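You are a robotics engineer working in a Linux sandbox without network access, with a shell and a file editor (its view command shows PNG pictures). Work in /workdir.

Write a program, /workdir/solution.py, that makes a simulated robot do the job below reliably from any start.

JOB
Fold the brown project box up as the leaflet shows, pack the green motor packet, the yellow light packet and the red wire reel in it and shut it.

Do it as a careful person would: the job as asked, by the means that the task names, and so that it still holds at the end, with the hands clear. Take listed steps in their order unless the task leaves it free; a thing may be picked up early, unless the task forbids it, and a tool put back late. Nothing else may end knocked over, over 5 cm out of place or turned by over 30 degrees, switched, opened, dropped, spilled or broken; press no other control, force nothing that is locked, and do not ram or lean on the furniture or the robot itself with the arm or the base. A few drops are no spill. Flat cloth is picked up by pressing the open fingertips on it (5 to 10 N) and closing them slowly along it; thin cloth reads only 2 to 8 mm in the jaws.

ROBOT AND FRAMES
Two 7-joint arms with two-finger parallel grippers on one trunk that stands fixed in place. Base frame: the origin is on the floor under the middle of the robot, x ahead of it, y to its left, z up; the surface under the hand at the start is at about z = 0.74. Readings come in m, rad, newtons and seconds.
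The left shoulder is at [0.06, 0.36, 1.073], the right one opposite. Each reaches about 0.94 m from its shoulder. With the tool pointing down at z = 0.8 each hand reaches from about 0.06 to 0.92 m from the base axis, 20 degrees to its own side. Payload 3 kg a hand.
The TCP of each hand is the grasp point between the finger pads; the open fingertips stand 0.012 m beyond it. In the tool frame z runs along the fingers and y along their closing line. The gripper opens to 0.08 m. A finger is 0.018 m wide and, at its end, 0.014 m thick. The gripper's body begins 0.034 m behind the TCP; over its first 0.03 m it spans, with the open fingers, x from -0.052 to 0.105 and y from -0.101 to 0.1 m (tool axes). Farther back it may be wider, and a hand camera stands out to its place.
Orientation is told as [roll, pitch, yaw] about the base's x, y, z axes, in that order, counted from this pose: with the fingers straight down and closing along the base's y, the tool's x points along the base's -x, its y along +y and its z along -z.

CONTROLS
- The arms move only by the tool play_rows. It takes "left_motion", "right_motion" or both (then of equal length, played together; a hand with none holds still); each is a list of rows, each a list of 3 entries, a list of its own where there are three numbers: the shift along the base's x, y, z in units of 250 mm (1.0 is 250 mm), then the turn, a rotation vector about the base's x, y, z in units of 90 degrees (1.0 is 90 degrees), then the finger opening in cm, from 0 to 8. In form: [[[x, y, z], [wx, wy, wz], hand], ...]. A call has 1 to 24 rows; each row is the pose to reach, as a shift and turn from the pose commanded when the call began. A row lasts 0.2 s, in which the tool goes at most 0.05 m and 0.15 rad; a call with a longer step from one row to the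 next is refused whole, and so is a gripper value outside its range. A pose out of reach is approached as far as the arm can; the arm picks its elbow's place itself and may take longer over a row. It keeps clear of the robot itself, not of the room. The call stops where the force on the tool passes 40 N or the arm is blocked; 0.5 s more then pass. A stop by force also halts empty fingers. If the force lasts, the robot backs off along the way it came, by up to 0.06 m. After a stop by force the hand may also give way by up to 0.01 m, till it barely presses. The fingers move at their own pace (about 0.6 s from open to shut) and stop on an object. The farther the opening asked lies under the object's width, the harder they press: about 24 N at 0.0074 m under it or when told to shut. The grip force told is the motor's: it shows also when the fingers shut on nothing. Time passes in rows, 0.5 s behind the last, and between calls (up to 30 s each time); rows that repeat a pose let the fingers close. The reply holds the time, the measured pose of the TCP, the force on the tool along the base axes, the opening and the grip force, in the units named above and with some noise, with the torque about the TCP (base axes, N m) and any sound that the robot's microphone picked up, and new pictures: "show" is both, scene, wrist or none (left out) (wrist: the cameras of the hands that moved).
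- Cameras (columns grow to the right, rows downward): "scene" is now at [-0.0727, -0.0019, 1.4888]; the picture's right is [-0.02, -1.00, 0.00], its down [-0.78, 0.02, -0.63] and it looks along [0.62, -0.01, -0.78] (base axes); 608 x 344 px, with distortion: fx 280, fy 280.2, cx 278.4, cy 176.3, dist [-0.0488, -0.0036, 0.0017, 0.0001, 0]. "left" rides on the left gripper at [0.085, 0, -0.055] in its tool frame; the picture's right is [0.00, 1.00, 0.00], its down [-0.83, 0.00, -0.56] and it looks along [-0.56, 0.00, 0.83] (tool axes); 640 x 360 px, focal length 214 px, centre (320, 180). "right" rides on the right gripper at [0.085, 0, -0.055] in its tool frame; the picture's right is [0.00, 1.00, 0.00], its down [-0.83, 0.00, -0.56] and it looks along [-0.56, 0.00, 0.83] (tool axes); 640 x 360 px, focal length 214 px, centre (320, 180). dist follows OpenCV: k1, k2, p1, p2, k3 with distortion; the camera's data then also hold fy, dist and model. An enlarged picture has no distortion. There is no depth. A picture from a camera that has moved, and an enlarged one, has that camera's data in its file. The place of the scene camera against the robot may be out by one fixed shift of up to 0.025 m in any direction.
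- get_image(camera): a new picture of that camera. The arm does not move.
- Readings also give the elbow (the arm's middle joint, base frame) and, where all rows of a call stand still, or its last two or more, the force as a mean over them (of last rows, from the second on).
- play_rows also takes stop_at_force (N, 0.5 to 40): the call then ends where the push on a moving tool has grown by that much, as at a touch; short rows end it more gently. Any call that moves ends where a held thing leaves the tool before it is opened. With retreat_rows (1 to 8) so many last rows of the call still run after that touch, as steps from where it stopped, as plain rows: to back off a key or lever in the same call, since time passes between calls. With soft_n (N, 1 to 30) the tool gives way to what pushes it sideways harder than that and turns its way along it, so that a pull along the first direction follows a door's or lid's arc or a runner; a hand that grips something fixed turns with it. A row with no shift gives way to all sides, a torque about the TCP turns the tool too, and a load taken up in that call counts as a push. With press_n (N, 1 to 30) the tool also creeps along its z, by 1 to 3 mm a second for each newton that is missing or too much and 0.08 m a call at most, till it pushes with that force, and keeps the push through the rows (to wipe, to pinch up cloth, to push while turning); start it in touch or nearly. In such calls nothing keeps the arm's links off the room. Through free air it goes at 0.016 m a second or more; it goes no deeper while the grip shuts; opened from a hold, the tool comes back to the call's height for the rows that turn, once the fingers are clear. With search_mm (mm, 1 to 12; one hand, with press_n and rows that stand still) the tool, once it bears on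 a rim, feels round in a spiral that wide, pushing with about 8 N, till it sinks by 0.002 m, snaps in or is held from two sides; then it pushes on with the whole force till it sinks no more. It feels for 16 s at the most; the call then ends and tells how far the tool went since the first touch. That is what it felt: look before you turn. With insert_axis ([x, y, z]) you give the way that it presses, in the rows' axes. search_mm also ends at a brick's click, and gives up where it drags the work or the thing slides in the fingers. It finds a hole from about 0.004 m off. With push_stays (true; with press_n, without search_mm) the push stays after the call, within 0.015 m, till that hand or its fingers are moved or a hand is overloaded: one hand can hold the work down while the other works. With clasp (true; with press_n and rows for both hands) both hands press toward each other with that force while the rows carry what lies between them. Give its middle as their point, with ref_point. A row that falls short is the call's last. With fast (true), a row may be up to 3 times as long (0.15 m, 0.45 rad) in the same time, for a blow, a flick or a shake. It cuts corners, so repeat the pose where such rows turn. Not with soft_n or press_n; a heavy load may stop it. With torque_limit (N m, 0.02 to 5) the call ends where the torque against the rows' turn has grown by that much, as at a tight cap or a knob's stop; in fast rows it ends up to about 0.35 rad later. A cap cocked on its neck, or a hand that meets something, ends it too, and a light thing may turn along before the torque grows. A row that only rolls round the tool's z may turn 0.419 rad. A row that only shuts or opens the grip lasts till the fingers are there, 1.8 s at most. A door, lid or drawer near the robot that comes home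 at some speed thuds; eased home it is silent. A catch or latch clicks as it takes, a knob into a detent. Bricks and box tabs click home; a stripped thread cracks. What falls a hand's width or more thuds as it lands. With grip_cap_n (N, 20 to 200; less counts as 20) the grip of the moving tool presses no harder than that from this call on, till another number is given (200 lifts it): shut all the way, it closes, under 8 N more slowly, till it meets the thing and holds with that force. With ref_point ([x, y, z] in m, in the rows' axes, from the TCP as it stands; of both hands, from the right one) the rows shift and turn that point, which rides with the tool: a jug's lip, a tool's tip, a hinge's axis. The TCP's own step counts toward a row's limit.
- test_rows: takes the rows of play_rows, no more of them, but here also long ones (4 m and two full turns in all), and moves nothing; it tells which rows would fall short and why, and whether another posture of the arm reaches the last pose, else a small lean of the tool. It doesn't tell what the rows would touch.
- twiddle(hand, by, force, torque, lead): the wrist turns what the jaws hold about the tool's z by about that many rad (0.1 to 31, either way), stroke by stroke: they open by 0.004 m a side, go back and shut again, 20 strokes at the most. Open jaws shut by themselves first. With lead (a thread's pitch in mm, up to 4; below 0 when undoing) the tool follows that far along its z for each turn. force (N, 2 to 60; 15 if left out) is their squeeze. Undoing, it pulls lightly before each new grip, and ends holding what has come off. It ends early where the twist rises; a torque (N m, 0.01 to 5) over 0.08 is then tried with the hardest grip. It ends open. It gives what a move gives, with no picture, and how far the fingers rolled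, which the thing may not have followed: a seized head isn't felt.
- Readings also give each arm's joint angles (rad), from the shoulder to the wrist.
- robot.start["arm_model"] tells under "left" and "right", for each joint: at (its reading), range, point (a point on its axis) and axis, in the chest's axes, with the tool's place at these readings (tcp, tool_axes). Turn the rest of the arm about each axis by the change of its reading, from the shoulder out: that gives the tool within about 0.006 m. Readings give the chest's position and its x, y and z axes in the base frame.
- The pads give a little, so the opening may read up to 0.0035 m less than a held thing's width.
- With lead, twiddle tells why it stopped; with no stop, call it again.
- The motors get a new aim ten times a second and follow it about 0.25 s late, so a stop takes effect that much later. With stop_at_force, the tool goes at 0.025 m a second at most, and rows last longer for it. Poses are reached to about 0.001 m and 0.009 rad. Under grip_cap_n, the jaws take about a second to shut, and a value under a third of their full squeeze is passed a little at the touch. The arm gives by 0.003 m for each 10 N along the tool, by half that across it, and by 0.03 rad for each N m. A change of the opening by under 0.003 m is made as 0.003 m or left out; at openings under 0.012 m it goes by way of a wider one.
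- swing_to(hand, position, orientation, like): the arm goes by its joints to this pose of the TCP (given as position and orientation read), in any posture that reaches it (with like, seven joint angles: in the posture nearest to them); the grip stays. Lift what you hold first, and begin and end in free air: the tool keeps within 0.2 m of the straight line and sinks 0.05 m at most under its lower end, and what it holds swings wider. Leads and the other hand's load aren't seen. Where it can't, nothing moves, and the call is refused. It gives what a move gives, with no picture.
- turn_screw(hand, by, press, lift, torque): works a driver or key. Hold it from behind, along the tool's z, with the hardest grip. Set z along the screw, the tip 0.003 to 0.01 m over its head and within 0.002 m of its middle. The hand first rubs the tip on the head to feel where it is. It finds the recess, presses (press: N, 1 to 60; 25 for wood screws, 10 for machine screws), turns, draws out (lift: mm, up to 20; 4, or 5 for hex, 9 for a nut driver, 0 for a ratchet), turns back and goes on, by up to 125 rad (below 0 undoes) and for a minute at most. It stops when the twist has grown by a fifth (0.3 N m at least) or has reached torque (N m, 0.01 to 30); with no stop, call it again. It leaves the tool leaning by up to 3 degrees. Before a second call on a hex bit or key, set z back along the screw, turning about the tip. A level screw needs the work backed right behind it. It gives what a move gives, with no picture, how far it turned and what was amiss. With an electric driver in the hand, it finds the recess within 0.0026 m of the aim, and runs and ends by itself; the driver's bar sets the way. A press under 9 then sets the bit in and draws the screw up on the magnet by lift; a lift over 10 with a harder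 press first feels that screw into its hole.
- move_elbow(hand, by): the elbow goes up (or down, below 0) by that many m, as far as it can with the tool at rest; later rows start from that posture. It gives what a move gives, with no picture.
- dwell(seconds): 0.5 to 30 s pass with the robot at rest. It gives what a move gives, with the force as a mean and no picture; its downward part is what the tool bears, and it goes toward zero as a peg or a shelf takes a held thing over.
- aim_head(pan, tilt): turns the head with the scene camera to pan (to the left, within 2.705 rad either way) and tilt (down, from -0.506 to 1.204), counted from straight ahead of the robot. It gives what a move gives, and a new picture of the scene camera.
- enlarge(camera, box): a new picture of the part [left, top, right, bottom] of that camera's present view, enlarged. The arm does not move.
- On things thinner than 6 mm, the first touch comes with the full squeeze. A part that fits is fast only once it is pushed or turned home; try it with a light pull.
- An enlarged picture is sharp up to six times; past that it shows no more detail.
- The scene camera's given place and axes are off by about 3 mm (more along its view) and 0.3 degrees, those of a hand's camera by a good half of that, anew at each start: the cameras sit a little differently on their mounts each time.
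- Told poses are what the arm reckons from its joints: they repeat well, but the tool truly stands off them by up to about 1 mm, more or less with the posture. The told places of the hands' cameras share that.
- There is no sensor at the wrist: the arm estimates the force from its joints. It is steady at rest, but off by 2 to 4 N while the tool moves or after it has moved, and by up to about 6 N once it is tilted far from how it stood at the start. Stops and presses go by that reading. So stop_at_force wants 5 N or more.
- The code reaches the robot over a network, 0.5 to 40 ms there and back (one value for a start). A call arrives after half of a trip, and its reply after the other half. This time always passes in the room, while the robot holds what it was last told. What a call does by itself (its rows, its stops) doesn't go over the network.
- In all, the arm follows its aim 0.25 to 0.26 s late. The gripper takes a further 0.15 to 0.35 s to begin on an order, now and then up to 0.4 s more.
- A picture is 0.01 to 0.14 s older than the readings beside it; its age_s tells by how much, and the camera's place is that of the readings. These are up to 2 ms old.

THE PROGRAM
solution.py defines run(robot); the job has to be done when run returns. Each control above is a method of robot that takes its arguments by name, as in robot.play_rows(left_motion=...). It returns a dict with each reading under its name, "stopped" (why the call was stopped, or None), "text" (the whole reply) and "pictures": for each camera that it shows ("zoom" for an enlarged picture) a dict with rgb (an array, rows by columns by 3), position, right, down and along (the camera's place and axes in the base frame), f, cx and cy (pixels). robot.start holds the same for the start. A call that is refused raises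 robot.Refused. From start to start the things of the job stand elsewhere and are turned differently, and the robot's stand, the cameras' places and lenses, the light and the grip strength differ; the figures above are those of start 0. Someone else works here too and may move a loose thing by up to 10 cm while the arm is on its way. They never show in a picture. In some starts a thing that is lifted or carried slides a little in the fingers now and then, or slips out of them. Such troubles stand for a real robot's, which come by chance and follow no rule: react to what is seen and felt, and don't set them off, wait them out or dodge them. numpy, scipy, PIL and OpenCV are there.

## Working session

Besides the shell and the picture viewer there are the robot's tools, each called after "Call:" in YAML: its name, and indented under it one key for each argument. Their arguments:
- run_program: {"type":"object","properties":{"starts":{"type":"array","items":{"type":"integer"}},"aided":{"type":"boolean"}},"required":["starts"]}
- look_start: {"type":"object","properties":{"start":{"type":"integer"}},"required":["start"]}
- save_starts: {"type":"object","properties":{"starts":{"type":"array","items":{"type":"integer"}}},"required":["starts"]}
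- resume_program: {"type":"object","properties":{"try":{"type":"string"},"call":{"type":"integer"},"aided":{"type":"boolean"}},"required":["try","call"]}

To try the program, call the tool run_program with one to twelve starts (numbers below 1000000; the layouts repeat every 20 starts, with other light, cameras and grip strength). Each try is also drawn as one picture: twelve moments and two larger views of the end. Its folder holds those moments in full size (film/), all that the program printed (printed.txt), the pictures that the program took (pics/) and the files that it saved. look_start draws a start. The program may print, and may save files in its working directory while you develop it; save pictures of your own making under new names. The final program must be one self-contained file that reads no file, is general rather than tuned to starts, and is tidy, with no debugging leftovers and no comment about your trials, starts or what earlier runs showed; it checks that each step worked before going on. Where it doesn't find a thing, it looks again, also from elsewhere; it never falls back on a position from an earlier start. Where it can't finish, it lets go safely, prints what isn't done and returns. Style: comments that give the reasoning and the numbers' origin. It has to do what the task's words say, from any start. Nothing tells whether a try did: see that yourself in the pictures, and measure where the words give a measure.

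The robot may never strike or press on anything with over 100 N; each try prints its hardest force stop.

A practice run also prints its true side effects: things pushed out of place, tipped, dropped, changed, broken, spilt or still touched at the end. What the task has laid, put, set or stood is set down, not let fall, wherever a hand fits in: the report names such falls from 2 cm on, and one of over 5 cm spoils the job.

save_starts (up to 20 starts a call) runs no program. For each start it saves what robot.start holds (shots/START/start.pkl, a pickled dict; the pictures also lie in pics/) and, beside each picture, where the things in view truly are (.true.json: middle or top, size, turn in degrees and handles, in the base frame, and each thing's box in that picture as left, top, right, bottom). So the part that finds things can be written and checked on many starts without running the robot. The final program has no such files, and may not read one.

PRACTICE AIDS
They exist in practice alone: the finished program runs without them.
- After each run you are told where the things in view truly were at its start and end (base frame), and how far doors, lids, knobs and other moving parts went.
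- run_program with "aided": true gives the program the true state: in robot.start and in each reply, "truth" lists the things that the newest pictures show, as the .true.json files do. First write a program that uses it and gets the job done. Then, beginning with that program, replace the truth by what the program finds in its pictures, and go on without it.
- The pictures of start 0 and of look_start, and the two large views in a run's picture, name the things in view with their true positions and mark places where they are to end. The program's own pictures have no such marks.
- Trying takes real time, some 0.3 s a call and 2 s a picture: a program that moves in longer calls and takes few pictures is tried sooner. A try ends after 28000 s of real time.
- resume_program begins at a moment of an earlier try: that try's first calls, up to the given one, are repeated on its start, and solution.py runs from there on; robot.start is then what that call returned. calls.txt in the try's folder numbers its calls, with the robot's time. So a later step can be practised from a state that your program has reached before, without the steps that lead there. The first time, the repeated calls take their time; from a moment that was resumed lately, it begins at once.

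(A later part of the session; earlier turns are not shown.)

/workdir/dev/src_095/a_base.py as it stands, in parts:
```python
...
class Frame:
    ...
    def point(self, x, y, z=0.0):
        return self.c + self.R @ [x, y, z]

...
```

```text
truly, parts that move: brown project box right back ear turns from 90 (shut) to 0 (open) degrees: 0 at the start, -28.5 to 157.7 on the way, 89.4 at the end; brown project box right lid wing turns from 90 (shut) to 0 (open) degrees: 0 at the start, -0.2 to 159.5 on the way, 94.5 at the end; brown project box right side turns from 90 (shut) to 0 (open) degrees: 0 at the start, 0 to 148.4 on the way, 91.5 at the end; brown project box left back ear turns from 90 (shut) to 0 (open) degrees: 0 at the start, -33.3 to 154.8 on the way, 89.3 at the end; brown project box left lid wing turns from 90 (shut) to 0 (open) degrees: 0 at the start, -0.1 to 162.7 on the way, 96.2 at the end; brown project box lid turns from 90 (shut) to 0 (open) degrees: -0 at the start, -0.1 to 93.1 on the way, 93 at the end; brown project box back wall turns from 90 (shut) to 0 (open) degrees: -0 at the start, -0.4 to 90.6 on the way, 86.5 at the end; brown project box left side turns from 90 (shut) to 0 (open) degrees: 0 at the start, -0.2 to 149.6 on the way, 89.8 at the end

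start 2013: the program ran to its end; ended at 748 s after 391 calls; force stops 0; side effects: none; picture: runs/096_start2013/film.png
truly, at the start (base frame, m): brown project box middle [0.618, -0.073, 0.741], turned -113.0 degrees; green motor packet middle [0.517, 0.216, 0.75], turned 1.0 degrees; brown project box inside top [0.619, -0.074, 0.743], turned -113.0 degrees; yellow light packet middle [0.687, 0.154, 0.749], turned -54.0 degrees; red wire reel middle [0.437, -0.214, 0.75], turned -43.0 degrees; brown project box right front ear middle [0.5, -0.143, 0.741], turned to -0.0 degrees (shut 90.0, open 0.0); brown project box right side middle [0.574, -0.175, 0.741], turned to 0.0 degrees (shut 90.0, open 0.0); brown project box left front ear middle [0.588, 0.06, 0.741], turned to -0.0 degrees (shut 90.0, open 0.0); brown project box right back ear middle [0.645, -0.206, 0.741], turned to 0.0 degrees (shut 90.0, open 0.0); brown project box front wall middle [0.546, -0.042, 0.741], turned to -0.0 degrees (shut 90.0, open 0.0); brown project box wall top middle [0.523, -0.032, 0.741], turned to -0.0 degrees (shut 90.0, open 0.0); brown project box left side middle [0.662, 0.028, 0.741], turned to 0.0 degrees (shut 90.0, open 0.0); brown project box inner wall middle [0.501, -0.022, 0.741], turned to 0.0 degrees (shut 90.0, open 0.0); brown project box back wall middle [0.689, -0.105, 0.741], turned to -0.0 degrees (shut 90.0, open 0.0); brown project box right lid wing middle [0.719, -0.226, 0.741], turned to 0.0 degrees (shut 90.0, open 0.0); brown project box left back ear middle [0.733, -0.003, 0.741], turned to 0.0 degrees (shut 90.0, open 0.0)
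truly, at the end (base frame, m): brown project box middle [0.529, -0.06, 0.741], turned 1.0 degrees; green motor packet middle [0.566, -0.073, 0.753], turned -89.0 degrees; brown project box inside top [0.529, -0.058, 0.743], turned 1.0 degrees; yellow light packet middle [0.492, -0.074, 0.752], turned -88.0 degrees; rover battery middle [0.466, 0.477, 0.755], turned -90.0 degrees; brass thumb nut middle [0.526, 0.47, 0.754], turned 90.0 degrees; deck spacer middle [0.586, 0.47, 0.766], turned 90.0 degrees; brass thumb nut middle [0.526, 0.52, 0.754], turned 90.0 degrees; rover battery middle [0.466, 0.545, 0.755], turned -90.0 degrees; deck spacer middle [0.586, 0.52, 0.766], turned 90.0 degrees; rover parts board middle [0.521, 0.545, 0.752], turned -90.0 degrees; brown project box wall top middle [0.53, -0.113, 0.785], turned to 86.6 degrees (shut 90.0, open 0.0); brown project box front wall middle [0.53, -0.116, 0.763], turned to 89.4 degrees (shut 90.0, open 0.0); brown project box inner wall middle [0.53, -0.11, 0.764], turned to 93.9 degrees (shut 90.0, open 0.0); brown project box lid flap middle [0.53, -0.105, 0.768], turned to 85.1 degrees (shut 90.0, open 0.0); rover deck middle [0.706, 0.556, 0.763], turned 0.0 degrees
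truly, parts that move: brown project box right front ear turns from 90 (shut) to 0 (open) degrees: -0 at the start, -27.8 to 154.8 on the way, 89.6 at the end; brown project box right side turns from 90 (shut) to 0 (open) degrees: 0 at the start, 0 to 148.3 on the way, 90.1 at the end; brown project box left front ear turns from 90 (shut) to 0 (open) degrees: -0 at the start, -31.8 to 158.7 on the way, 89.6 at the end; brown project box right back ear turns from 90 (shut) to 0 (open) degrees: 0 at the start, -28.2 to 156.4 on the way, 89.3 at the end; brown project box front wall turns from 90 (shut) to 0 (open) degrees: -0 at the start, -0 to 90.8 on the way, 89.4 at the end; brown project box wall top turns from 90 (shut) to 0 (open) degrees: -0 at the start, -0.2 to 98.2 on the way, 86.6 at the end; brown project box left side turns from 90 (shut) to 0 (open) degrees: 0 at the start, -0.2 to 149.4 on the way, 91.2 at the end; brown project box inner wall turns from 90 (shut) to 0 (open) degrees: 0 at the start, 0 to 107.9 on the way, 93.9 at the end

start 2014: the program ran to its end; ended at 559 s after 344 calls; force stops 0; side effects: none; picture: runs/096_start2014/film.png
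truly, at the start (base frame, m): brown project box middle [0.587, -0.111, 0.741], turned -59.0 degrees; green motor packet middle [0.581, 0.103, 0.75], turned 152.0 degrees; brown project box inside top [0.589, -0.11, 0.743], turned -59.0 degrees; yellow light packet middle [0.777, 0.112, 0.749], turned 101.0 degrees; red wire reel middle [0.563, -0.325, 0.75], turned -111.0 degrees; brown project box inner wall middle [0.478, -0.177, 0.741], turned to 0.0 degrees (shut 90.0, open 0.0); brown project box wall top middle [0.499, -0.165, 0.741], turned to -0.0 degrees (shut 90.0, open 0.0); brown project box right front ear middle [0.576, -0.247, 0.741], turned to -0.0 degrees (shut 90.0, open 0.0); brown project box front wall middle [0.52, -0.152, 0.741], turned to -0.0 degrees (shut 90.0, open 0.0); brown project box right side middle [0.645, -0.206, 0.741], turned to 0.0 degrees (shut 90.0, open 0.0); brown project box left front ear middle [0.461, -0.058, 0.741], turned to -0.0 degrees (shut 90.0, open 0.0); brown project box left side middle [0.53, -0.017, 0.741], turned to 0.0 degrees (shut 90.0, open 0.0); brown project box left lid wing middle [0.667, 0.054, 0.741], turned to 0.0 degrees (shut 90.0, open 0.0); brown project box left back ear middle [0.596, 0.023, 0.741], turned to 0.0 degrees (shut 90.0, open 0.0); brown project box right back ear middle [0.711, -0.165, 0.741], turned to 0.0 degrees (shut 90.0, open 0.0); brown project box back wall middle [0.654, -0.071, 0.741], turned to -0.0 degrees (shut 90.0, open 0.0)
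truly, at the end (base frame, m): brown project box middle [0.462, -0.15, 0.742], turned -5.0 degrees; green motor packet middle [0.533, -0.245, 0.75], turned 84.0 degrees; brown project box inside top [0.462, -0.148, 0.743], turned -5.0 degrees; yellow light packet middle [0.776, 0.139, 0.749], turned 135.0 degrees; red wire reel middle [0.555, -0.353, 0.75], turned -155.0 degrees; rover battery middle [0.466, 0.477, 0.755], turned -90.0 degrees; brass thumb nut middle [0.526, 0.47, 0.754], turned 90.0 degrees; deck spacer middle [0.586, 0.47, 0.766], turned 90.0 degrees; brass thumb nut middle [0.526, 0.52, 0.754], turned 90.0 degrees; rover battery middle [0.466, 0.545, 0.755], turned -90.0 degrees; brown project box wall top middle [0.457, -0.203, 0.785], turned to 84.8 degrees (shut 90.0, open 0.0); deck spacer middle [0.586, 0.52, 0.766], turned 90.0 degrees; rover parts board middle [0.521, 0.545, 0.752], turned -90.0 degrees; brown project box front wall middle [0.457, -0.207, 0.763], turned to 89.3 degrees (shut 90.0, open 0.0); brown project box inner wall middle [0.458, -0.199, 0.764], turned to 94.2 degrees (shut 90.0, open 0.0); brown project box right front ear middle [0.519, -0.208, 0.763], turned to 89.6 degrees (shut 90.0, open 0.0)
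truly, parts that move: brown project box inner wall turns from 90 (shut) to 0 (open) degrees: 0 at the start, 0 to 98.5 on the way, 94.2 at the end; brown project box wall top turns from 90 (shut) to 0 (open) degrees: -0 at the start, -0.3 to 98.2 on the way, 84.8 at the end; brown project box right front ear turns from 90 (shut) to 0 (open) degrees: -0 at the start, -27.8 to 155.9 on the way, 89.6 at the end; brown project box front wall turns from 90 (shut) to 0 (open) degrees: -0 at the start, -0 to 90.2 on the way, 89.3 at the end; brown project box right side turns from 90 (shut) to 0 (open) degrees: 0 at the start, 0 to 148.2 on the way, 90.5 at the end; brown project box left front ear turns from 90 (shut) to 0 (open) degrees: -0 at the start, -30.8 to 159 on the way, 89.6 at the end; brown project box left side turns from 90 (shut) to 0 (open) degrees: 0 at the start, -0.2 to 149.1 on the way, 91.2 at the end; brown project box left lid wing turns from 90 (shut) to 0 (open) degrees: 0 at the start, 0 to 0.4 on the way, 0.3 at the end
While trying to bring the things round to the front: the thing has slid in the fingers.
While trying to bring the things round to the front: something is in the way.
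While trying to bring the things round to the front: the thing has slid in the fingers.
While trying to bring the things round to the front: the thing has slid in the fingers.
While trying to bring the things round to the front: the thing has slid in the fingers.
Not done: bring the things round to the front; raise the back wall; fold the near wing; fold the far wing; fold the flap; pack the green motor packet; pack the yellow light packet; pack the red wire reel; see that all is packed; shut the box.

start 2016: the program ran to its end; ended at 806 s after 445 calls; force stops 0; side effects: none; picture: runs/096_start2016/film.png
truly, at the start (base frame, m): brown project box middle [0.428, -0.052, 0.741], turned -81.0 degrees; green motor packet middle [0.332, 0.134, 0.75], turned -93.0 degrees; brown project box inside top [0.43, -0.051, 0.743], turned -81.0 degrees; yellow light packet middle [0.48, 0.144, 0.749], turned 69.0 degrees; red wire reel middle [0.433, -0.294, 0.75], turned 100.0 degrees; brown project box left lid wing middle [0.564, 0.071, 0.741], turned to 0.0 degrees (shut 90.0, open 0.0); brown project box left back ear middle [0.487, 0.07, 0.741], turned to 0.0 degrees (shut 90.0, open 0.0); brown project box lid flap middle [0.645, -0.017, 0.741], turned to 0.0 degrees (shut 90.0, open 0.0); brown project box lid middle [0.577, -0.028, 0.741], turned to -0.0 degrees (shut 90.0, open 0.0); brown project box back wall middle [0.505, -0.039, 0.741], turned to -0.0 degrees (shut 90.0, open 0.0); brown project box left side middle [0.41, 0.058, 0.741], turned to 0.0 degrees (shut 90.0, open 0.0); brown project box right back ear middle [0.522, -0.148, 0.741], turned to 0.0 degrees (shut 90.0, open 0.0); brown project box right side middle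 [0.445, -0.161, 0.741], turned to 0.0 degrees (shut 90.0, open 0.0); brown project box right lid wing middle [0.595, -0.126, 0.741], turned to 0.0 degrees (shut 90.0, open 0.0); box leaflet middle [0.854, -0.086, 0.873], turned -86.0 degrees; brown project box right front ear middle [0.366, -0.173, 0.741], turned to -0.0 degrees (shut 90.0, open 0.0)
truly, at the end (base frame, m): brown project box middle [0.466, -0.172, 0.742], turned 15.0 degrees; green motor packet middle [0.506, -0.176, 0.753], turned -76.0 degrees; brown project box inside top [0.466, -0.171, 0.743], turned 15.0 degrees; yellow light packet middle [0.34, -0.324, 0.749], turned 90.0 degrees; red wire reel middle [0.431, -0.316, 0.75], turned 55.0 degrees; deck spacer middle [0.436, 0.47, 0.766], turned 90.0 degrees; deck spacer middle [0.436, 0.52, 0.766], turned 90.0 degrees; brass thumb nut middle [0.376, 0.47, 0.754], turned 90.0 degrees; brown project box wall top middle [0.48, -0.224, 0.784], turned to 95.1 degrees (shut 90.0, open 0.0); brass thumb nut middle [0.376, 0.52, 0.754], turned 90.0 degrees; rover battery middle [0.316, 0.477, 0.755], turned -90.0 degrees; brown project box front wall middle [0.48, -0.227, 0.763], turned to 89.4 degrees (shut 90.0, open 0.0); brown project box inner wall middle [0.479, -0.22, 0.763], turned to 83.9 degrees (shut 90.0, open 0.0); rover parts board middle [0.371, 0.545, 0.752], turned -90.0 degrees; rover deck middle [0.556, 0.556, 0.763], turned 0.0 degrees; rover battery middle [0.316, 0.545, 0.755], turned -90.0 degrees
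truly, parts that move: brown project box left lid wing turns from 90 (shut) to 0 (open) degrees: 0 at the start, -0.2 to 169.3 on the way, 96.6 at the end; brown project box left back ear turns from 90 (shut) to 0 (open) degrees: 0 at the start, -30 to 155.6 on the way, 90.5 at the end; brown project box lid flap turns from 90 (shut) to 0 (open) degrees: 0 at the start, 0 to 95.1 on the way, 55.5 at the end; brown project box lid turns from 90 (shut) to 0 (open) degrees: -0 at the start, -0.3 to 33.4 on the way, 15.7 at the end; brown project box back wall turns from 90 (shut) to 0 (open) degrees: -0 at the start, -0.5 to 90.6 on the way, 41.7 at the end; brown project box left side turns from 90 (shut) to 0 (open) degrees: 0 at the start, -0.4 to 148.8 on the way, 91.5 at the end; brown project box right back ear turns from 90 (shut) to 0 (open) degrees: 0 at the start, -31.9 to 158.6 on the way, 90.3 at the end; brown project box right side turns from 90 (shut) to 0 (open) degrees: 0 at the start, 0 to 149.3 on the way, 90.5 at the end
While trying to bring the things round to the front: something is in the way.
Not yet able to fold the far wing.
While trying to pack the yellow light packet: the right hand fell short of its aim.
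While trying to pack the yellow light packet: the right hand fell short of its aim.
While trying to pack the yellow light packet: the right hand fell short of its aim.
While trying to pack the yellow light packet: the right hand fell short of its aim.
While trying to pack the yellow light packet: the right hand fell short of its aim.
Not done: pack the yellow light packet; pack the red wire reel; see that all is packed; shut the box.

start 2017: the program ran to its end; ended at 739 s after 384 calls; force stops 0; side effects: none; picture: runs/096_start2017/film.png
truly, at the start (base frame, m): brown project box middle [0.501, 0.041, 0.741], turned -57.0 degrees; green motor packet middle [0.377, 0.265, 0.75], turned -93.0 degrees; brown project box inside top [0.502, 0.042, 0.743], turned -57.0 degrees; yellow light packet middle [0.487, 0.276, 0.749], turned -150.0 degrees; red wire reel middle [0.534, -0.167, 0.75], turned 114.0 degrees; brown project box right front ear middle [0.493, -0.095, 0.741], turned to -0.0 degrees (shut 90.0, open 0.0); brown project box right side middle [0.561, -0.052, 0.741], turned to 0.0 degrees (shut 90.0, open 0.0); brown project box left lid wing middle [0.575, 0.209, 0.741], turned to 0.0 degrees (shut 90.0, open 0.0); brown project box left back ear middle [0.506, 0.176, 0.741], turned to 0.0 degrees (shut 90.0, open 0.0); brown project box wall top middle [0.414, -0.015, 0.741], turned to -0.0 degrees (shut 90.0, open 0.0); brown project box front wall middle [0.435, -0.002, 0.741], turned to -0.0 degrees (shut 90.0, open 0.0); brown project box inner wall middle [0.394, -0.028, 0.741], turned to 0.0 degrees (shut 90.0, open 0.0); brown project box right back ear middle [0.626, -0.009, 0.741], turned to 0.0 degrees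 (shut 90.0, open 0.0); brown project box lid middle [0.627, 0.124, 0.741], turned to -0.0 degrees (shut 90.0, open 0.0); brown project box lid flap middle [0.685, 0.161, 0.741], turned to 0.0 degrees (shut 90.0, open 0.0); brown project box left side middle [0.44, 0.134, 0.741], turned to 0.0 degrees (shut 90.0, open 0.0)
truly, at the end (base frame, m): brown project box middle [0.522, -0.057, 0.741], turned 3.0 degrees; green motor packet middle [0.561, -0.067, 0.753], turned -87.0 degrees; yellow light packet middle [0.487, -0.07, 0.752], turned 93.0 degrees; brass thumb nut middle [0.476, 0.57, 0.754], turned 90.0 degrees; deck spacer middle [0.536, 0.57, 0.766], turned 90.0 degrees; rover battery middle [0.416, 0.577, 0.755], turned -90.0 degrees; brass thumb nut middle [0.476, 0.62, 0.754], turned 90.0 degrees; deck spacer middle [0.536, 0.62, 0.766], turned 90.0 degrees; rover battery middle [0.416, 0.645, 0.755], turned -90.0 degrees; rover parts board middle [0.471, 0.645, 0.752], turned -90.0 degrees; brown project box wall top middle [0.525, -0.11, 0.784], turned to 93.3 degrees (shut 90.0, open 0.0); brown project box left front ear middle [0.463, -0.113, 0.763], turned to 89.6 degrees (shut 90.0, open 0.0); brown project box front wall middle [0.525, -0.113, 0.763], turned to 89.3 degrees (shut 90.0, open 0.0); brown project box inner wall middle [0.525, -0.106, 0.763], turned to 85.7 degrees (shut 90.0, open 0.0); brown project box lid flap middle [0.525, -0.102, 0.767], turned to 86.3 degrees (shut 90.0, open 0.0); rover deck middle [0.656, 0.656, 0.763], turned 0.0 degrees
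truly, parts that move: brown project box right front ear turns from 90 (shut) to 0 (open) degrees: -0 at the start, -27.8 to 155.7 on the way, 89.6 at the end; brown project box right side turns from 90 (shut) to 0 (open) degrees: 0 at the start, 0 to 148.2 on the way, 91.5 at the end; brown project box left lid wing turns from 90 (shut) to 0 (open) degrees: 0 at the start, -0.2 to 164 on the way, 96.9 at the end; brown project box left back ear turns from 90 (shut) to 0 (open) degrees: 0 at the start, -36.1 to 154.3 on the way, 89.3 at the end; brown project box wall top turns from 90 (shut) to 0 (open) degrees: -0 at the start, -0.4 to 97.9 on the way, 93.3 at the end; brown project box front wall turns from 90 (shut) to 0 (open) degrees: -0 at the start, -0 to 90.6 on the way, 89.3 at the end; brown project box inner wall turns from 90 (shut) to 0 (open) degrees: 0 at the start, -0.2 to 108.3 on the way, 85.7 at the end; brown project box right back ear turns from 90 (shut) to 0 (open) degrees: 0 at the start, -27.8 to 154.6 on the way, 89.4 at the end

start 2018: the program ran to its end; ended at 754 s after 394 calls; force stops 0; side effects: none; picture: runs/096_start2018/film.png
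truly, at the start (base frame, m): brown project box middle [0.492, -0.184, 0.741], turned -65.0 degrees; green motor packet middle [0.589, 0.127, 0.75], turned 34.0 degrees; brown project box inside top [0.493, -0.183, 0.743], turned -65.0 degrees; yellow light packet middle [0.428, 0.066, 0.749], turned 24.0 degrees; red wire reel middle [0.591, -0.351, 0.75], turned 23.0 degrees; brown project box right side middle [0.539, -0.284, 0.741], turned to 0.0 degrees (shut 90.0, open 0.0); brown project box right front ear middle [0.466, -0.318, 0.741], turned to -0.0 degrees (shut 90.0, open 0.0); brown project box right back ear middle [0.609, -0.251, 0.741], turned to 0.0 degrees (shut 90.0, open 0.0); brown project box right lid wing middle [0.673, -0.209, 0.741], turned to 0.0 degrees (shut 90.0, open 0.0); brown project box front wall middle [0.421, -0.217, 0.741], turned to -0.0 degrees (shut 90.0, open 0.0); brown project box back wall middle [0.562, -0.15, 0.741], turned to -0.0 degrees (shut 90.0, open 0.0); brown project box wall top middle [0.398, -0.227, 0.741], turned to -0.0 degrees (shut 90.0, open 0.0); brown project box inner wall middle [0.376, -0.238, 0.741], turned to 0.0 degrees (shut 90.0, open 0.0); brown project box left lid wing middle [0.588, -0.028, 0.741], turned to 0.0 degrees (shut 90.0, open 0.0); brown project box lid middle [0.629, -0.119, 0.741], turned to -0.0 degrees (shut 90.0, open 0.0); brown project box left back ear middle [0.515, -0.051, 0.741], turned to 0.0 degrees (shut 90.0, open 0.0)
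truly, at the end (base frame, m): brown project box middle [0.522, -0.068, 0.741], turned 1.0 degrees; brown project box inside top [0.522, -0.066, 0.743], turned 1.0 degrees; yellow light packet middle [0.485, -0.083, 0.752], turned -90.0 degrees; brass thumb nut middle [0.476, 0.42, 0.754], turned 90.0 degrees; rover battery middle [0.416, 0.427, 0.755], turned -90.0 degrees; deck spacer middle [0.536, 0.42, 0.766], turned 90.0 degrees; brass thumb nut middle [0.476, 0.47, 0.754], turned 90.0 degrees; deck spacer middle [0.536, 0.47, 0.766], turned 90.0 degrees; rover battery middle [0.416, 0.495, 0.755], turned -90.0 degrees; rover parts board middle [0.471, 0.495, 0.752], turned -90.0 degrees; rover deck middle [0.656, 0.506, 0.763], turned 0.0 degrees; brown project box wall top middle [0.522, -0.122, 0.785], turned to 86.6 degrees (shut 90.0, open 0.0); brown project box left front ear middle [0.461, -0.122, 0.762], turned to 89.6 degrees (shut 90.0, open 0.0); brown project box front wall middle [0.522, -0.125, 0.763], turned to 89.4 degrees (shut 90.0, open 0.0); brown project box inner wall middle [0.522, -0.118, 0.764], turned to 93.8 degrees (shut 90.0, open 0.0); brown project box lid flap middle [0.522, -0.114, 0.768], turned to 85.2 degrees (shut 90.0, open 0.0)
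truly, parts that move: brown project box right side turns from 90 (shut) to 0 (open) degrees: 0 at the start, 0 to 148.2 on the way, 90.5 at the end; brown project box right front ear turns from 90 (shut) to 0 (open) degrees: -0 at the start, -27.8 to 155.2 on the way, 89.6 at the end; brown project box right back ear turns from 90 (shut) to 0 (open) degrees: 0 at the start, -27.8 to 156.2 on the way, 89.3 at the end; brown project box right lid wing turns from 90 (shut) to 0 (open) degrees: 0 at the start, 0 to 163.6 on the way, 96.9 at the end; brown project box front wall turns from 90 (shut) to 0 (open) degrees: -0 at the start, -0 to 90.6 on the way, 89.4 at the end; brown project box back wall turns from 90 (shut) to 0 (open) degrees: -0 at the start, -0.4 to 90.7 on the way, 86.4 at the end; brown project box wall top turns from 90 (shut) to 0 (open) degrees: -0 at the start, -0.3 to 97.9 on the way, 86.6 at the end; brown project box inner wall turns from 90 (shut) to 0 (open) degrees: 0 at the start, 0 to 108.4 on the way, 93.8 at the end

start 2007: the program ran to its end; ended at 1047 s after 529 calls; force stops 1, the hardest at 40 N; side effects: none; picture: runs/096_start2007/film.png
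truly, at the start (base frame, m): brown project box middle [0.42, 0.014, 0.741], turned -104.0 degrees; green motor packet middle [0.549, 0.368, 0.75], turned -177.0 degrees; brown project box inside top [0.422, 0.013, 0.743], turned -104.0 degrees; yellow light packet middle [0.502, 0.241, 0.749], turned 142.0 degrees; red wire reel middle [0.34, -0.208, 0.75], turned -74.0 degrees; brown project box right lid wing middle [0.545, -0.121, 0.741], turned to 0.0 degrees (shut 90.0, open 0.0); brown project box right back ear middle [0.468, -0.113, 0.741], turned to 0.0 degrees (shut 90.0, open 0.0); brown project box lid middle [0.567, -0.024, 0.741], turned to -0.0 degrees (shut 90.0, open 0.0); brown project box lid flap middle [0.633, -0.041, 0.741], turned to 0.0 degrees (shut 90.0, open 0.0); brown project box left side middle [0.448, 0.121, 0.741], turned to 0.0 degrees (shut 90.0, open 0.0); brown project box back wall middle [0.496, -0.006, 0.741], turned to -0.0 degrees (shut 90.0, open 0.0); brown project box left back ear middle [0.523, 0.101, 0.741], turned to 0.0 degrees (shut 90.0, open 0.0); brown project box left front ear middle [0.37, 0.141, 0.741], turned to -0.0 degrees (shut 90.0, open 0.0); brown project box right side middle [0.393, -0.094, 0.741], turned to 0.0 degrees (shut 90.0, open 0.0); brown project box left lid wing middle [0.594, 0.072, 0.741], turned to 0.0 degrees (shut 90.0, open 0.0); box leaflet middle [0.881, -0.079, 0.873], turned -92.0 degrees
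truly, at the end (base frame, m): brown project box middle [0.546, -0.133, 0.741], turned 11.0 degrees; green motor packet middle [0.583, -0.133, 0.753], turned 100.0 degrees; brown project box inside top [0.545, -0.131, 0.743], turned 11.0 degrees; yellow light packet middle [0.508, -0.145, 0.752], turned 100.0 degrees; red wire reel middle [0.538, -0.102, 0.753], turned -103.0 degrees; deck spacer middle [0.486, 0.57, 0.766], turned 90.0 degrees; brass thumb nut middle [0.426, 0.57, 0.754], turned 90.0 degrees; rover battery middle [0.366, 0.577, 0.755], turned -90.0 degrees; brown project box wall top middle [0.556, -0.185, 0.784], turned to 95.0 degrees (shut 90.0, open 0.0); deck spacer middle [0.486, 0.62, 0.766], turned 90.0 degrees; brass thumb nut middle [0.426, 0.62, 0.754], turned 90.0 degrees; brown project box front wall middle [0.557, -0.189, 0.763], turned to 89.4 degrees (shut 90.0, open 0.0); brown project box inner wall middle [0.555, -0.182, 0.763], turned to 84.1 degrees (shut 90.0, open 0.0); brown project box left side middle [0.459, -0.15, 0.763], turned to 91.3 degrees (shut 90.0, open 0.0); rover parts board middle [0.421, 0.645, 0.752], turned -90.0 degrees; rover battery middle [0.366, 0.645, 0.755], turned -90.0 degrees
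truly, parts that move: brown project box right lid wing turns from 90 (shut) to 0 (open) degrees: 0 at the start, 0 to 162.1 on the way, 97 at the end; brown project box right back ear turns from 90 (shut) to 0 (open) degrees: 0 at the start, -30.7 to 155.5 on the way, 90 at the end; brown project box lid turns from 90 (shut) to 0 (open) degrees: -0 at the start, -0.1 to 81.9 on the way, 46.5 at the end; brown project box lid flap turns from 90 (shut) to 0 (open) degrees: 0 at the start, -0.1 to 108 on the way, 62.2 at the end; brown project box left side turns from 90 (shut) to 0 (open) degrees: 0 at the start, 0 to 146.9 on the way, 91.3 at the end; brown project box back wall turns from 90 (shut) to 0 (open) degrees: -0 at the start, -0.2 to 90.6 on the way, 49.6 at the end; brown project box left back ear turns from 90 (shut) to 0 (open) degrees: 0 at the start, -25.3 to 156.5 on the way, 90.9 at the end; brown project box left front ear turns from 90 (shut) to 0 (open) degrees: -0 at the start, -24.9 to 160.2 on the way, 89.6 at the end
While trying to turn the blank: stopped in row 6 (right hand): the force on the tool passed its limit at 40 N (the readings are from after the stop); the commanded pose is now the measured one.
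While trying to shut the box: the box is not where it was.
While trying to shut the box: something holds the lid up.
While trying to shut the box: the fingers found nothing to hold down.
While trying to shut the box: the fingers found nothing to hold down.
While trying to shut the box: the fingers found nothing to hold down.
Not done: shut the box.

start 2015: the program ran to its end; ended at 754 s after 391 calls; force stops 0; side effects: none; picture: runs/096_start2015/film.png
truly, at the start (base frame, m): brown project box middle [0.458, 0.009, 0.741], turned -110.0 degrees; green motor packet middle [0.381, 0.21, 0.75], turned -85.0 degrees; brown project box inside top [0.46, 0.008, 0.743], turned -110.0 degrees; yellow light packet middle [0.577, 0.191, 0.749], turned 176.0 degrees; red wire reel middle [0.366, -0.164, 0.75], turned -106.0 degrees; brown project box left back ear middle [0.569, 0.086, 0.741], turned to 0.0 degrees (shut 90.0, open 0.0); brown project box left side middle [0.496, 0.113, 0.741], turned to 0.0 degrees (shut 90.0, open 0.0); brown project box left lid wing middle [0.637, 0.05, 0.741], turned to 0.0 degrees (shut 90.0, open 0.0); brown project box left front ear middle [0.421, 0.14, 0.741], turned to -0.0 degrees (shut 90.0, open 0.0); brown project box right lid wing middle [0.568, -0.138, 0.741], turned to 0.0 degrees (shut 90.0, open 0.0); deck spacer middle [0.486, 0.52, 0.766], turned 90.0 degrees; brown project box right back ear middle [0.493, -0.122, 0.741], turned to 0.0 degrees (shut 90.0, open 0.0); brown project box lid flap middle [0.664, -0.067, 0.741], turned to 0.0 degrees (shut 90.0, open 0.0); brown project box back wall middle [0.531, -0.018, 0.741], turned to -0.0 degrees (shut 90.0, open 0.0); box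 leaflet middle [0.852, -0.054, 0.873], turned -73.0 degrees; brown project box lid middle [0.6, -0.043, 0.741], turned to -0.0 degrees (shut 90.0, open 0.0)
truly, at the end (base frame, m): brown project box middle [0.474, -0.109, 0.741], turned 3.0 degrees; green motor packet middle [0.511, -0.12, 0.753], turned -87.0 degrees; yellow light packet middle [0.436, -0.124, 0.752], turned 93.0 degrees; red wire reel middle [0.472, -0.077, 0.753], turned -149.0 degrees; deck spacer middle [0.486, 0.52, 0.766], turned 90.0 degrees; brass thumb nut middle [0.426, 0.52, 0.754], turned 90.0 degrees; rover battery middle [0.366, 0.527, 0.755], turned -90.0 degrees; deck spacer middle [0.486, 0.57, 0.766], turned 90.0 degrees; brass thumb nut middle [0.426, 0.57, 0.754], turned 90.0 degrees; rover parts board middle [0.421, 0.595, 0.752], turned -90.0 degrees; brown project box wall top middle [0.477, -0.163, 0.785], turned to 87.5 degrees (shut 90.0, open 0.0); rover battery middle [0.366, 0.595, 0.755], turned -90.0 degrees; brown project box front wall middle [0.477, -0.166, 0.763], turned to 89.4 degrees (shut 90.0, open 0.0); brown project box inner wall middle [0.477, -0.159, 0.764], turned to 92.4 degrees (shut 90.0, open 0.0); brown project box lid flap middle [0.477, -0.155, 0.767], turned to 85.7 degrees (shut 90.0, open 0.0); brown project box right front ear middle [0.538, -0.159, 0.762], turned to 89.6 degrees (shut 90.0, open 0.0)
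truly, parts that move: brown project box left back ear turns from 90 (shut) to 0 (open) degrees: 0 at the start, -29.6 to 155.9 on the way, 89.3 at the end; brown project box left side turns from 90 (shut) to 0 (open) degrees: 0 at the start, 0 to 148.7 on the way, 90.2 at the end; brown project box left lid wing turns from 90 (shut) to 0 (open) degrees: 0 at the start, -0.1 to 162.7 on the way, 96.3 at the end; brown project box left front ear turns from 90 (shut) to 0 (open) degrees: -0 at the start, -28.9 to 155.5 on the way, 89.6 at the end; brown project box right lid wing turns from 90 (shut) to 0 (open) degrees: 0 at the start, 0 to 162.4 on the way, 96.3 at the end; brown project box right back ear turns from 90 (shut) to 0 (open) degrees: 0 at the start, -35.9 to 155.3 on the way, 89.4 at the end; brown project box lid flap turns from 90 (shut) to 0 (open) degrees: 0 at the start, 0 to 99.4 on the way, 85.7 at the end; brown project box back wall turns from 90 (shut) to 0 (open) degrees: -0 at the start, -0.4 to 90.6 on the way, 86.6 at the end

start 2001: the program ran to its end; ended at 720 s after 378 calls; force stops 0; side effects: none; picture: runs/096_start2001/film.png
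truly, at the start (base frame, m): brown project box middle [0.623, 0.042, 0.741], turned 93.0 degrees; green motor packet middle [0.709, 0.278, 0.75], turned -125.0 degrees; brown project box inside top [0.621, 0.042, 0.743], turned 93.0 degrees; yellow light packet middle [0.505, 0.264, 0.749], turned 68.0 degrees; red wire reel middle [0.423, -0.247, 0.75], turned 168.0 degrees; brown project box left back ear middle [0.552, -0.073, 0.741], turned to 0.0 degrees (shut 90.0, open 0.0); brown project box left side middle [0.63, -0.068, 0.741], turned to 0.0 degrees (shut 90.0, open 0.0); brown project box right side middle [0.616, 0.153, 0.741], turned to 0.0 degrees (shut 90.0, open 0.0); brown project box right back ear middle [0.539, 0.148, 0.741], turned to 0.0 degrees (shut 90.0, open 0.0); brown project box right front ear middle [0.697, 0.157, 0.741], turned to -0.0 degrees (shut 90.0, open 0.0); brown project box left lid wing middle [0.475, -0.067, 0.741], turned to 0.0 degrees (shut 90.0, open 0.0); deck spacer middle [0.586, 0.52, 0.766], turned 90.0 degrees; brown project box left front ear middle [0.71, -0.063, 0.741], turned to -0.0 degrees (shut 90.0, open 0.0); brass thumb nut middle [0.526, 0.52, 0.754], turned 90.0 degrees; brown project box right lid wing middle [0.464, 0.133, 0.741], turned to 0.0 degrees (shut 90.0, open 0.0); deck spacer middle [0.586, 0.57, 0.766], turned 90.0 degrees
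truly, at the end (base frame, m): brown project box middle [0.525, -0.064, 0.741], turned 3.0 degrees; yellow light packet middle [0.489, -0.08, 0.752], turned 93.0 degrees; red wire reel middle [0.523, -0.031, 0.753], turned 126.0 degrees; rover battery middle [0.466, 0.527, 0.755], turned -90.0 degrees; brass thumb nut middle [0.526, 0.52, 0.754], turned 90.0 degrees; deck spacer middle [0.586, 0.52, 0.766], turned 90.0 degrees; brass thumb nut middle [0.526, 0.57, 0.754], turned 90.0 degrees; rover battery middle [0.466, 0.595, 0.755], turned -90.0 degrees; rover parts board middle [0.521, 0.595, 0.752], turned -90.0 degrees; brown project box wall top middle [0.528, -0.118, 0.784], turned to 94.9 degrees (shut 90.0, open 0.0); brown project box front wall middle [0.528, -0.121, 0.763], turned to 89.3 degrees (shut 90.0, open 0.0); brown project box inner wall middle [0.528, -0.114, 0.763], turned to 84.1 degrees (shut 90.0, open 0.0); brown project box lid flap middle [0.528, -0.11, 0.767], turned to 86.2 degrees (shut 90.0, open 0.0); brown project box left side middle [0.436, -0.069, 0.763], turned to 89.9 degrees (shut 90.0, open 0.0); rover deck middle [0.706, 0.606, 0.763], turned 0.0 degrees; brown project box left lid wing middle [0.441, -0.064, 0.769], turned to 92.1 degrees (shut 90.0, open 0.0)
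truly, parts that move: brown project box left back ear turns from 90 (shut) to 0 (open) degrees: 0 at the start, -30.1 to 155.2 on the way, 89.3 at the end; brown project box left side turns from 90 (shut) to 0 (open) degrees: 0 at the start, -0.5 to 148.8 on the way, 89.9 at the end; brown project box right side turns from 90 (shut) to 0 (open) degrees: 0 at the start, 0 to 148.3 on the way, 91.5 at the end; brown project box right back ear turns from 90 (shut) to 0 (open) degrees: 0 at the start, -28.1 to 157.6 on the way, 89.4 at the end; brown project box right front ear turns from 90 (shut) to 0 (open) degrees: -0 at the start, -27.8 to 154.9 on the way, 89.6 at the end; brown project box left lid wing turns from 90 (shut) to 0 (open) degrees: 0 at the start, 0 to 162.3 on the way, 92.1 at the end; brown project box left front ear turns from 90 (shut) to 0 (open) degrees: -0 at the start, -29.5 to 154.7 on the way, 89.5 at the end; brown project box right lid wing turns from 90 (shut) to 0 (open) degrees: 0 at the start, -0.1 to 160.2 on the way, 94.6 at the end

start 2006: the program ran to its end; ended at 754 s after 389 calls; force stops 0; side effects: none; picture: runs/096_start2006/film.png
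truly, at the start (base frame, m): brown project box middle [0.409, -0.048, 0.741], turned -77.0 degrees; green motor packet middle [0.38, 0.144, 0.75], turned 142.0 degrees; brown project box inside top [0.41, -0.048, 0.743], turned -77.0 degrees; yellow light packet middle [0.569, 0.176, 0.749], turned 58.0 degrees; red wire reel middle [0.586, -0.206, 0.75], turned 71.0 degrees; brown project box right side middle [0.433, -0.156, 0.741], turned to 0.0 degrees (shut 90.0, open 0.0); brown project box right back ear middle [0.509, -0.138, 0.741], turned to 0.0 degrees (shut 90.0, open 0.0); brown project box left lid wing middle [0.536, 0.084, 0.741], turned to 0.0 degrees (shut 90.0, open 0.0); brown project box right front ear middle [0.355, -0.174, 0.741], turned to -0.0 degrees (shut 90.0, open 0.0); brown project box right lid wing middle [0.581, -0.111, 0.741], turned to 0.0 degrees (shut 90.0, open 0.0); brown project box left back ear middle [0.46, 0.077, 0.741], turned to 0.0 degrees (shut 90.0, open 0.0); brown project box back wall middle [0.485, -0.031, 0.741], turned to -0.0 degrees (shut 90.0, open 0.0); brown project box lid flap middle [0.623, 0.001, 0.741], turned to 0.0 degrees (shut 90.0, open 0.0); deck spacer middle [0.486, 0.52, 0.766], turned 90.0 degrees; brown project box lid middle [0.556, -0.014, 0.741], turned to -0.0 degrees (shut 90.0, open 0.0); brown project box front wall middle [0.332, -0.066, 0.741], turned to -0.0 degrees (shut 90.0, open 0.0)
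truly, at the end (base frame, m): brown project box middle [0.487, -0.109, 0.741], turned 6.0 degrees; green motor packet middle [0.524, -0.113, 0.753], turned 94.0 degrees; yellow light packet middle [0.449, -0.117, 0.752], turned 95.0 degrees; red wire reel middle [0.483, -0.079, 0.753], turned 37.0 degrees; deck spacer middle [0.486, 0.52, 0.766], turned 90.0 degrees; brass thumb nut middle [0.426, 0.52, 0.754], turned 90.0 degrees; rover battery middle [0.366, 0.527, 0.755], turned -90.0 degrees; deck spacer middle [0.486, 0.57, 0.766], turned 90.0 degrees; brass thumb nut middle [0.426, 0.57, 0.754], turned 90.0 degrees; rover parts board middle [0.421, 0.595, 0.752], turned -90.0 degrees; rover battery middle [0.366, 0.595, 0.755], turned -90.0 degrees; brown project box wall top middle [0.493, -0.162, 0.784], turned to 94.9 degrees (shut 90.0, open 0.0); brown project box front wall middle [0.493, -0.165, 0.763], turned to 89.4 degrees (shut 90.0, open 0.0); brown project box inner wall middle [0.492, -0.158, 0.763], turned to 84.1 degrees (shut 90.0, open 0.0); brown project box lid flap middle [0.492, -0.154, 0.767], turned to 86.2 degrees (shut 90.0, open 0.0); rover deck middle [0.606, 0.606, 0.763], turned 0.0 degrees
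truly, parts that move: brown project box right side turns from 90 (shut) to 0 (open) degrees: 0 at the start, 0 to 149.6 on the way, 91.5 at the end; brown project box right back ear turns from 90 (shut) to 0 (open) degrees: 0 at the start, -33 to 158.4 on the way, 89.4 at the end; brown project box left lid wing turns from 90 (shut) to 0 (open) degrees: 0 at the start, -0.2 to 162 on the way, 96 at the end; brown project box right front ear turns from 90 (shut) to 0 (open) degrees: -0 at the start, -32.5 to 155.3 on the way, 89.6 at the end; brown project box right lid wing turns from 90 (shut) to 0 (open) degrees: 0 at the start, -0.2 to 164.1 on the way, 97.5 at the end; brown project box left back ear turns from 90 (shut) to 0 (open) degrees: 0 at the start, -28 to 155.1 on the way, 89.3 at the end; brown project box back wall turns from 90 (shut) to 0 (open) degrees: -0 at the start, -0.5 to 90.6 on the way, 86.4 at the end; brown project box lid flap turns from 90 (shut) to 0 (open) degrees: 0 at the start, 0 to 113.9 on the way, 86.2 at the end
```

```bash
cd /workdir; cp -r src dev/src_096; ls runs/096_start2014 runs/096_start2014/pics | head -30; grep -c . runs/096_start2014/calls.txt; sed -n '225,345p' runs/096_start2014/calls.txt | cut -c1-130
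```

```text
runs/096_start2014:
calls.txt
film
film.png
pics
printed.txt
solution.py

runs/096_start2014/pics:
000_left.json
000_left.png
000_right.json
000_right.png
000_scene.json
000_scene.png
002_scene.json
002_scene.png
003_left.json
003_left.png
004_right.json
004_right.png
005_scene.json
005_scene.png
006_zoom.json
006_zoom.png
007_zoom.json
007_zoom.png
010_left.json
010_left.png
011_right.json
344
225 402.5 s enlarge
226 402.6 s enlarge
227 404.2 s play_rows
228 407.0 s play_rows
229 407.0 s get_image
230 408.6 s play_rows
231 410.1 s play_rows
232 412.1 s play_rows
233 412.8 s play_rows
234 412.8 s get_image
235 415.6 s play_rows
236 415.6 s get_image
237 418.3 s play_rows
238 419.3 s play_rows
239 422.6 s play_rows
240 425.5 s play_rows
241 426.6 s play_rows
242 427.9 s play_rows
243 430.0 s play_rows
244 432.1 s play_rows
245 435.9 s play_rows
246 438.0 s play_rows
247 438.9 s swing_to
248 439.9 s swing_to
249 440.9 s swing_to
250 441.6 s swing_to
251 443.7 s play_rows
252 443.7 s get_image
253 443.7 s get_image
254 443.8 s get_image
255 443.8 s get_image
256 444.1 s enlarge
257 444.2 s enlarge
258 444.3 s enlarge
259 444.3 s enlarge
260 445.9 s play_rows
261 450.4 s play_rows
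262 450.4 s get_image
263 452.1 s play_rows
264 453.6 s play_rows
265 455.4 s play_rows
266 456.1 s play_rows
267 456.1 s get_image
268 457.6 s play_rows
269 457.7 s get_image
270 459.2 s play_rows
271 462.3 s play_rows
272 463.7 s play_rows
273 465.1 s play_rows
274 468.1 s play_rows
275 470.2 s play_rows
276 475.1 s play_rows
277 477.2 s play_rows
278 478.1 s swing_to
279 479.1 s swing_to
280 480.1 s swing_to
281 481.0 s swing_to
282 483.1 s play_rows
283 483.1 s get_image
284 483.2 s get_image
285 483.2 s get_image
286 483.2 s get_image
287 483.6 s enlarge
288 483.6 s enlarge
289 483.8 s enlarge
290 483.8 s enlarge
291 485.4 s play_rows
292 489.9 s play_rows
293 489.9 s get_image
294 491.5 s play_rows
295 493.0 s play_rows
296 494.6 s play_rows
297 495.3 s play_rows
298 495.3 s get_image
299 496.8 s play_rows
300 496.8 s get_image
301 498.4 s play_rows
302 501.4 s play_rows
303 502.5 s play_rows
304 503.8 s play_rows
305 506.1 s play_rows
306 508.2 s play_rows
307 513.1 s play_rows
308 515.2 s play_rows
309 516.3 s swing_to
310 517.3 s swing_to
311 518.2 s swing_to
312 518.9 s swing_to
313 521.0 s play_rows
314 521.0 s get_image
315 521.1 s get_image
316 521.1 s get_image
317 521.1 s get_image
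318 521.4 s enlarge
319 521.5 s enlarge
320 521.6 s enlarge
321 521.7 s enlarge
322 523.2 s play_rows
323 527.7 s play_rows
324 527.7 s get_image
325 529.4 s play_rows
326 530.9 s play_rows
327 532.5 s play_rows
328 533.2 s play_rows
329 533.3 s get_image
330 534.8 s play_rows
331 534.8 s get_image
332 536.3 s play_rows
333 539.0 s play_rows
334 540.2 s play_rows
335 541.5 s play_rows
336 543.8 s play_rows
337 545.9 s play_rows
338 550.8 s play_rows
339 553.0 s play_rows
340 553.9 s swing_to
341 554.9 s swing_to
342 555.8 s swing_to
343 556.7 s swing_to
344 558.8 s play_rows
```

View /workdir/runs/096_start2014/film.png

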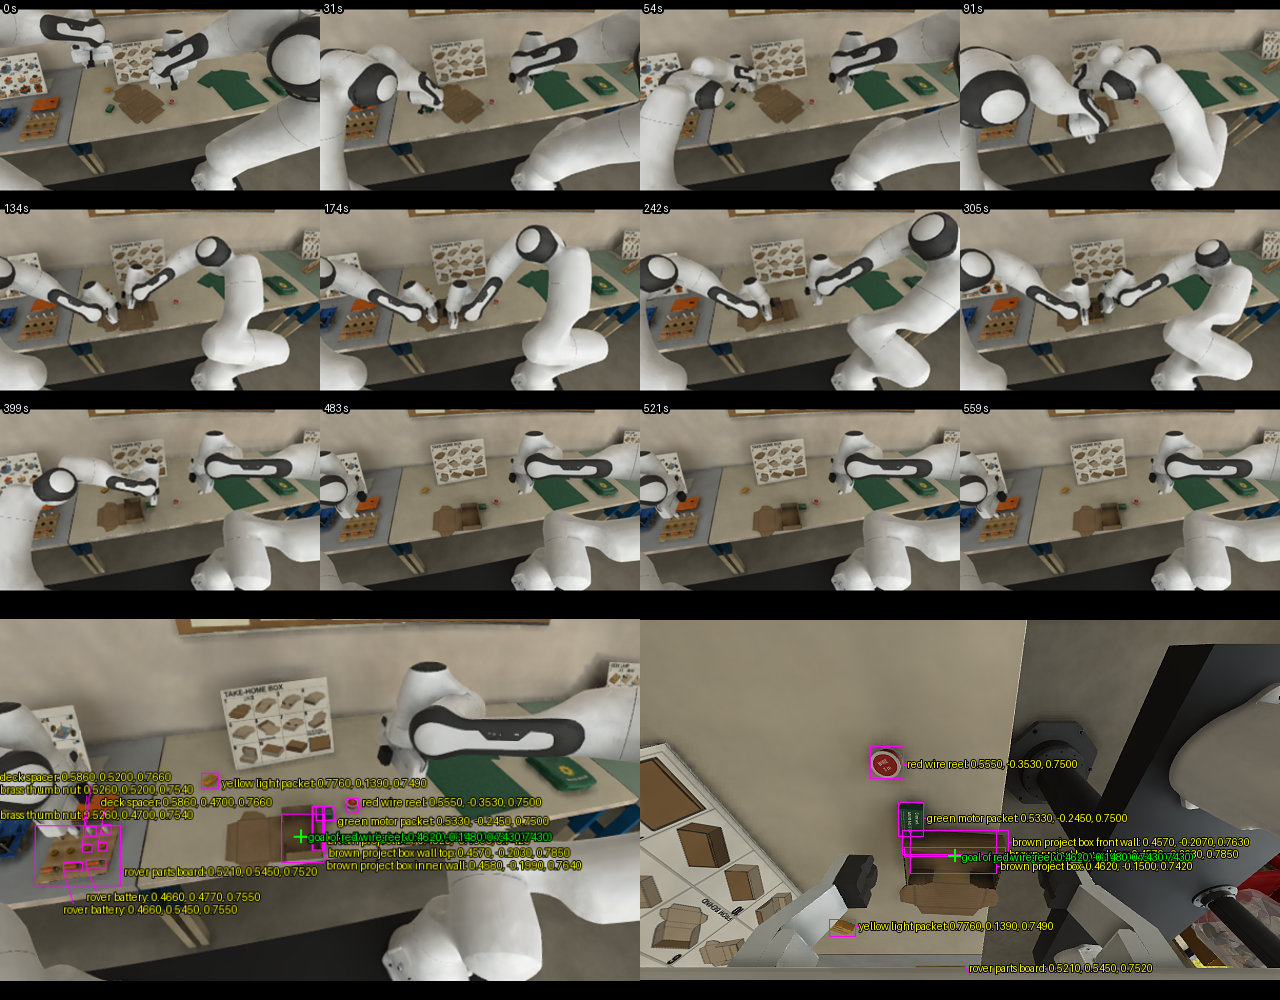

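```bash
cd /workdir; cat dev/mont.py; sed -n '165,226p' runs/096_start2014/calls.txt | awk '{printf "%s:%s:%s ", $1,$2,$4}'; echo; ls runs/096_start2014/pics | grep png | awk -F_ '$1>160' | tr '\n' ' '; cat runs/096_start2014/pics/234_left.json
```

```text
import sys, glob, os
from PIL import Image, ImageDraw
# usage: mont.py run_number cols [scale] names...   (names may be globs; default: all pngs saved by program)
run=sorted(glob.glob(f'/workdir/runs/{int(sys.argv[1]):03d}_*'))[-1]
cols=int(sys.argv[2]); sc=float(sys.argv[3])
fs=[]
for n in sys.argv[4:] or ['*']:
    fs+=[f for f in sorted(glob.glob(f'{run}/{n}.png')) if not f.endswith('film.png')]
ims=[Image.open(f).convert('RGB') for f in fs]
W,H=int(ims[0].size[0]*sc),int(ims[0].size[1]*sc)
rows=(len(ims)+cols-1)//cols
o=Image.new('RGB',(cols*W,rows*H))
for i,(m,f) in enumerate(zip(ims,fs)):
    m=m.resize((W,H),Image.LANCZOS).point(lambda v:int(255*(v/255)**0.8)); ImageDraw.Draw(m).text((4,4),os.path.basename(f)[:-4],fill=(255,255,0))
    o.paste(m,((i%cols)*W,(i//cols)*H))
o.save('/workdir/pics/m.png'); print(run,len(ims),o.size)
165:314.3:dwell 166:315.8:play_rows 167:318.5:play_rows 168:318.5:enlarge 169:322.0:play_rows 170:324.9:play_rows 171:327.4:play_rows 172:333.9:dwell 173:335.4:play_rows 174:338.2:play_rows 175:338.2:enlarge 176:340.4:play_rows 177:340.4:enlarge 178:340.5:enlarge 179:343.8:play_rows 180:346.5:play_rows 181:346.5:get_image 182:348.2:play_rows 183:349.7:play_rows 184:351.5:play_rows 185:352.2:play_rows 186:352.2:get_image 187:355.0:play_rows 188:355.0:get_image 189:357.7:play_rows 190:360.6:play_rows 191:361.7:play_rows 192:363.0:play_rows 193:365.1:play_rows 194:367.2:play_rows 195:370.3:play_rows 196:372.4:play_rows 197:373.4:swing_to 198:374.4:swing_to 199:375.3:swing_to 200:376.0:swing_to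 201:378.1:play_rows 202:378.1:get_image 203:378.2:get_image 204:378.2:get_image 205:378.3:get_image 206:378.6:enlarge 207:378.7:enlarge 208:378.8:enlarge 209:378.8:enlarge 210:380.4:play_rows 211:383.4:play_rows 212:383.4:get_image 213:385.0:play_rows 214:386.5:play_rows 215:388.1:play_rows 216:388.8:play_rows 217:388.8:get_image 218:391.6:play_rows 219:391.6:get_image 220:393.9:play_rows 221:396.4:play_rows 222:397.8:play_rows 223:399.1:play_rows 224:402.5:play_rows 225:402.5:enlarge 226:402.6:enlarge 
165_zoom.png 172_zoom.png 175_zoom.png 177_zoom.png 191_zoom.png 193_zoom.png 201_zoom.png 209_zoom.png 212_zoom.png 213_zoom.png 216_left.png 221_left.png 223_left.png 238_scene.png 239_left.png 240_right.png 241_scene.png 242_zoom.png 243_zoom.png 244_zoom.png 245_zoom.png 248_left.png 253_left.png 255_left.png 262_zoom.png 263_zoom.png 266_left.png 271_left.png 273_left.png 290_scene.png 291_left.png 292_right.png 293_scene.png 294_zoom.png 295_zoom.png 296_zoom.png 297_zoom.png 300_left.png 305_left.png 307_left.png 322_scene.png 323_left.png 324_right.png 325_scene.png 326_zoom.png 327_zoom.png 328_zoom.png 329_zoom.png 332_left.png 337_left.png 339_left.png 354_scene.png 355_left.png 356_right.png 357_scene.png 358_zoom.png 359_zoom.png 360_zoom.png 361_zoom.png 364_left.png 369_left.png 371_left.png cat: runs/096_start2014/pics/234_left.json: No such file or directory
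```

```bash
cd /workdir; cat > dev/m2 <<'EOF'
#!/usr/bin/env python3
# m2 RUNDIR COLS SCALE numbers...
import sys, glob, os
from PIL import Image, ImageDraw
run='/workdir/runs/'+sys.argv[1]; cols=int(sys.argv[2]); sc=float(sys.argv[3])
fs=[f for n in sys.argv[4:] for f in sorted(glob.glob(f'{run}/pics/{int(n):03d}_*.png'))]
W,H=int(640*sc),int(360*sc)
o=Image.new('RGB',(cols*W,(len(fs)+cols-1)//cols*H))
for i,f in enumerate(fs):
    m=Image.open(f).convert('RGB').resize((W,H),Image.LANCZOS).point(lambda v:int(255*(v/255)**0.8)); ImageDraw.Draw(m).text((4,4),os.path.basename(f)[:-4],fill=(255,255,0))
    o.paste(m,((i%cols)*W,(i//cols)*H))
o.save('/workdir/pics/m.png')
EOF
chmod +x dev/m2; dev/m2 096_start2014 2 1 221 223 253 255 271 273 305 307
```

```text
(no output)
```

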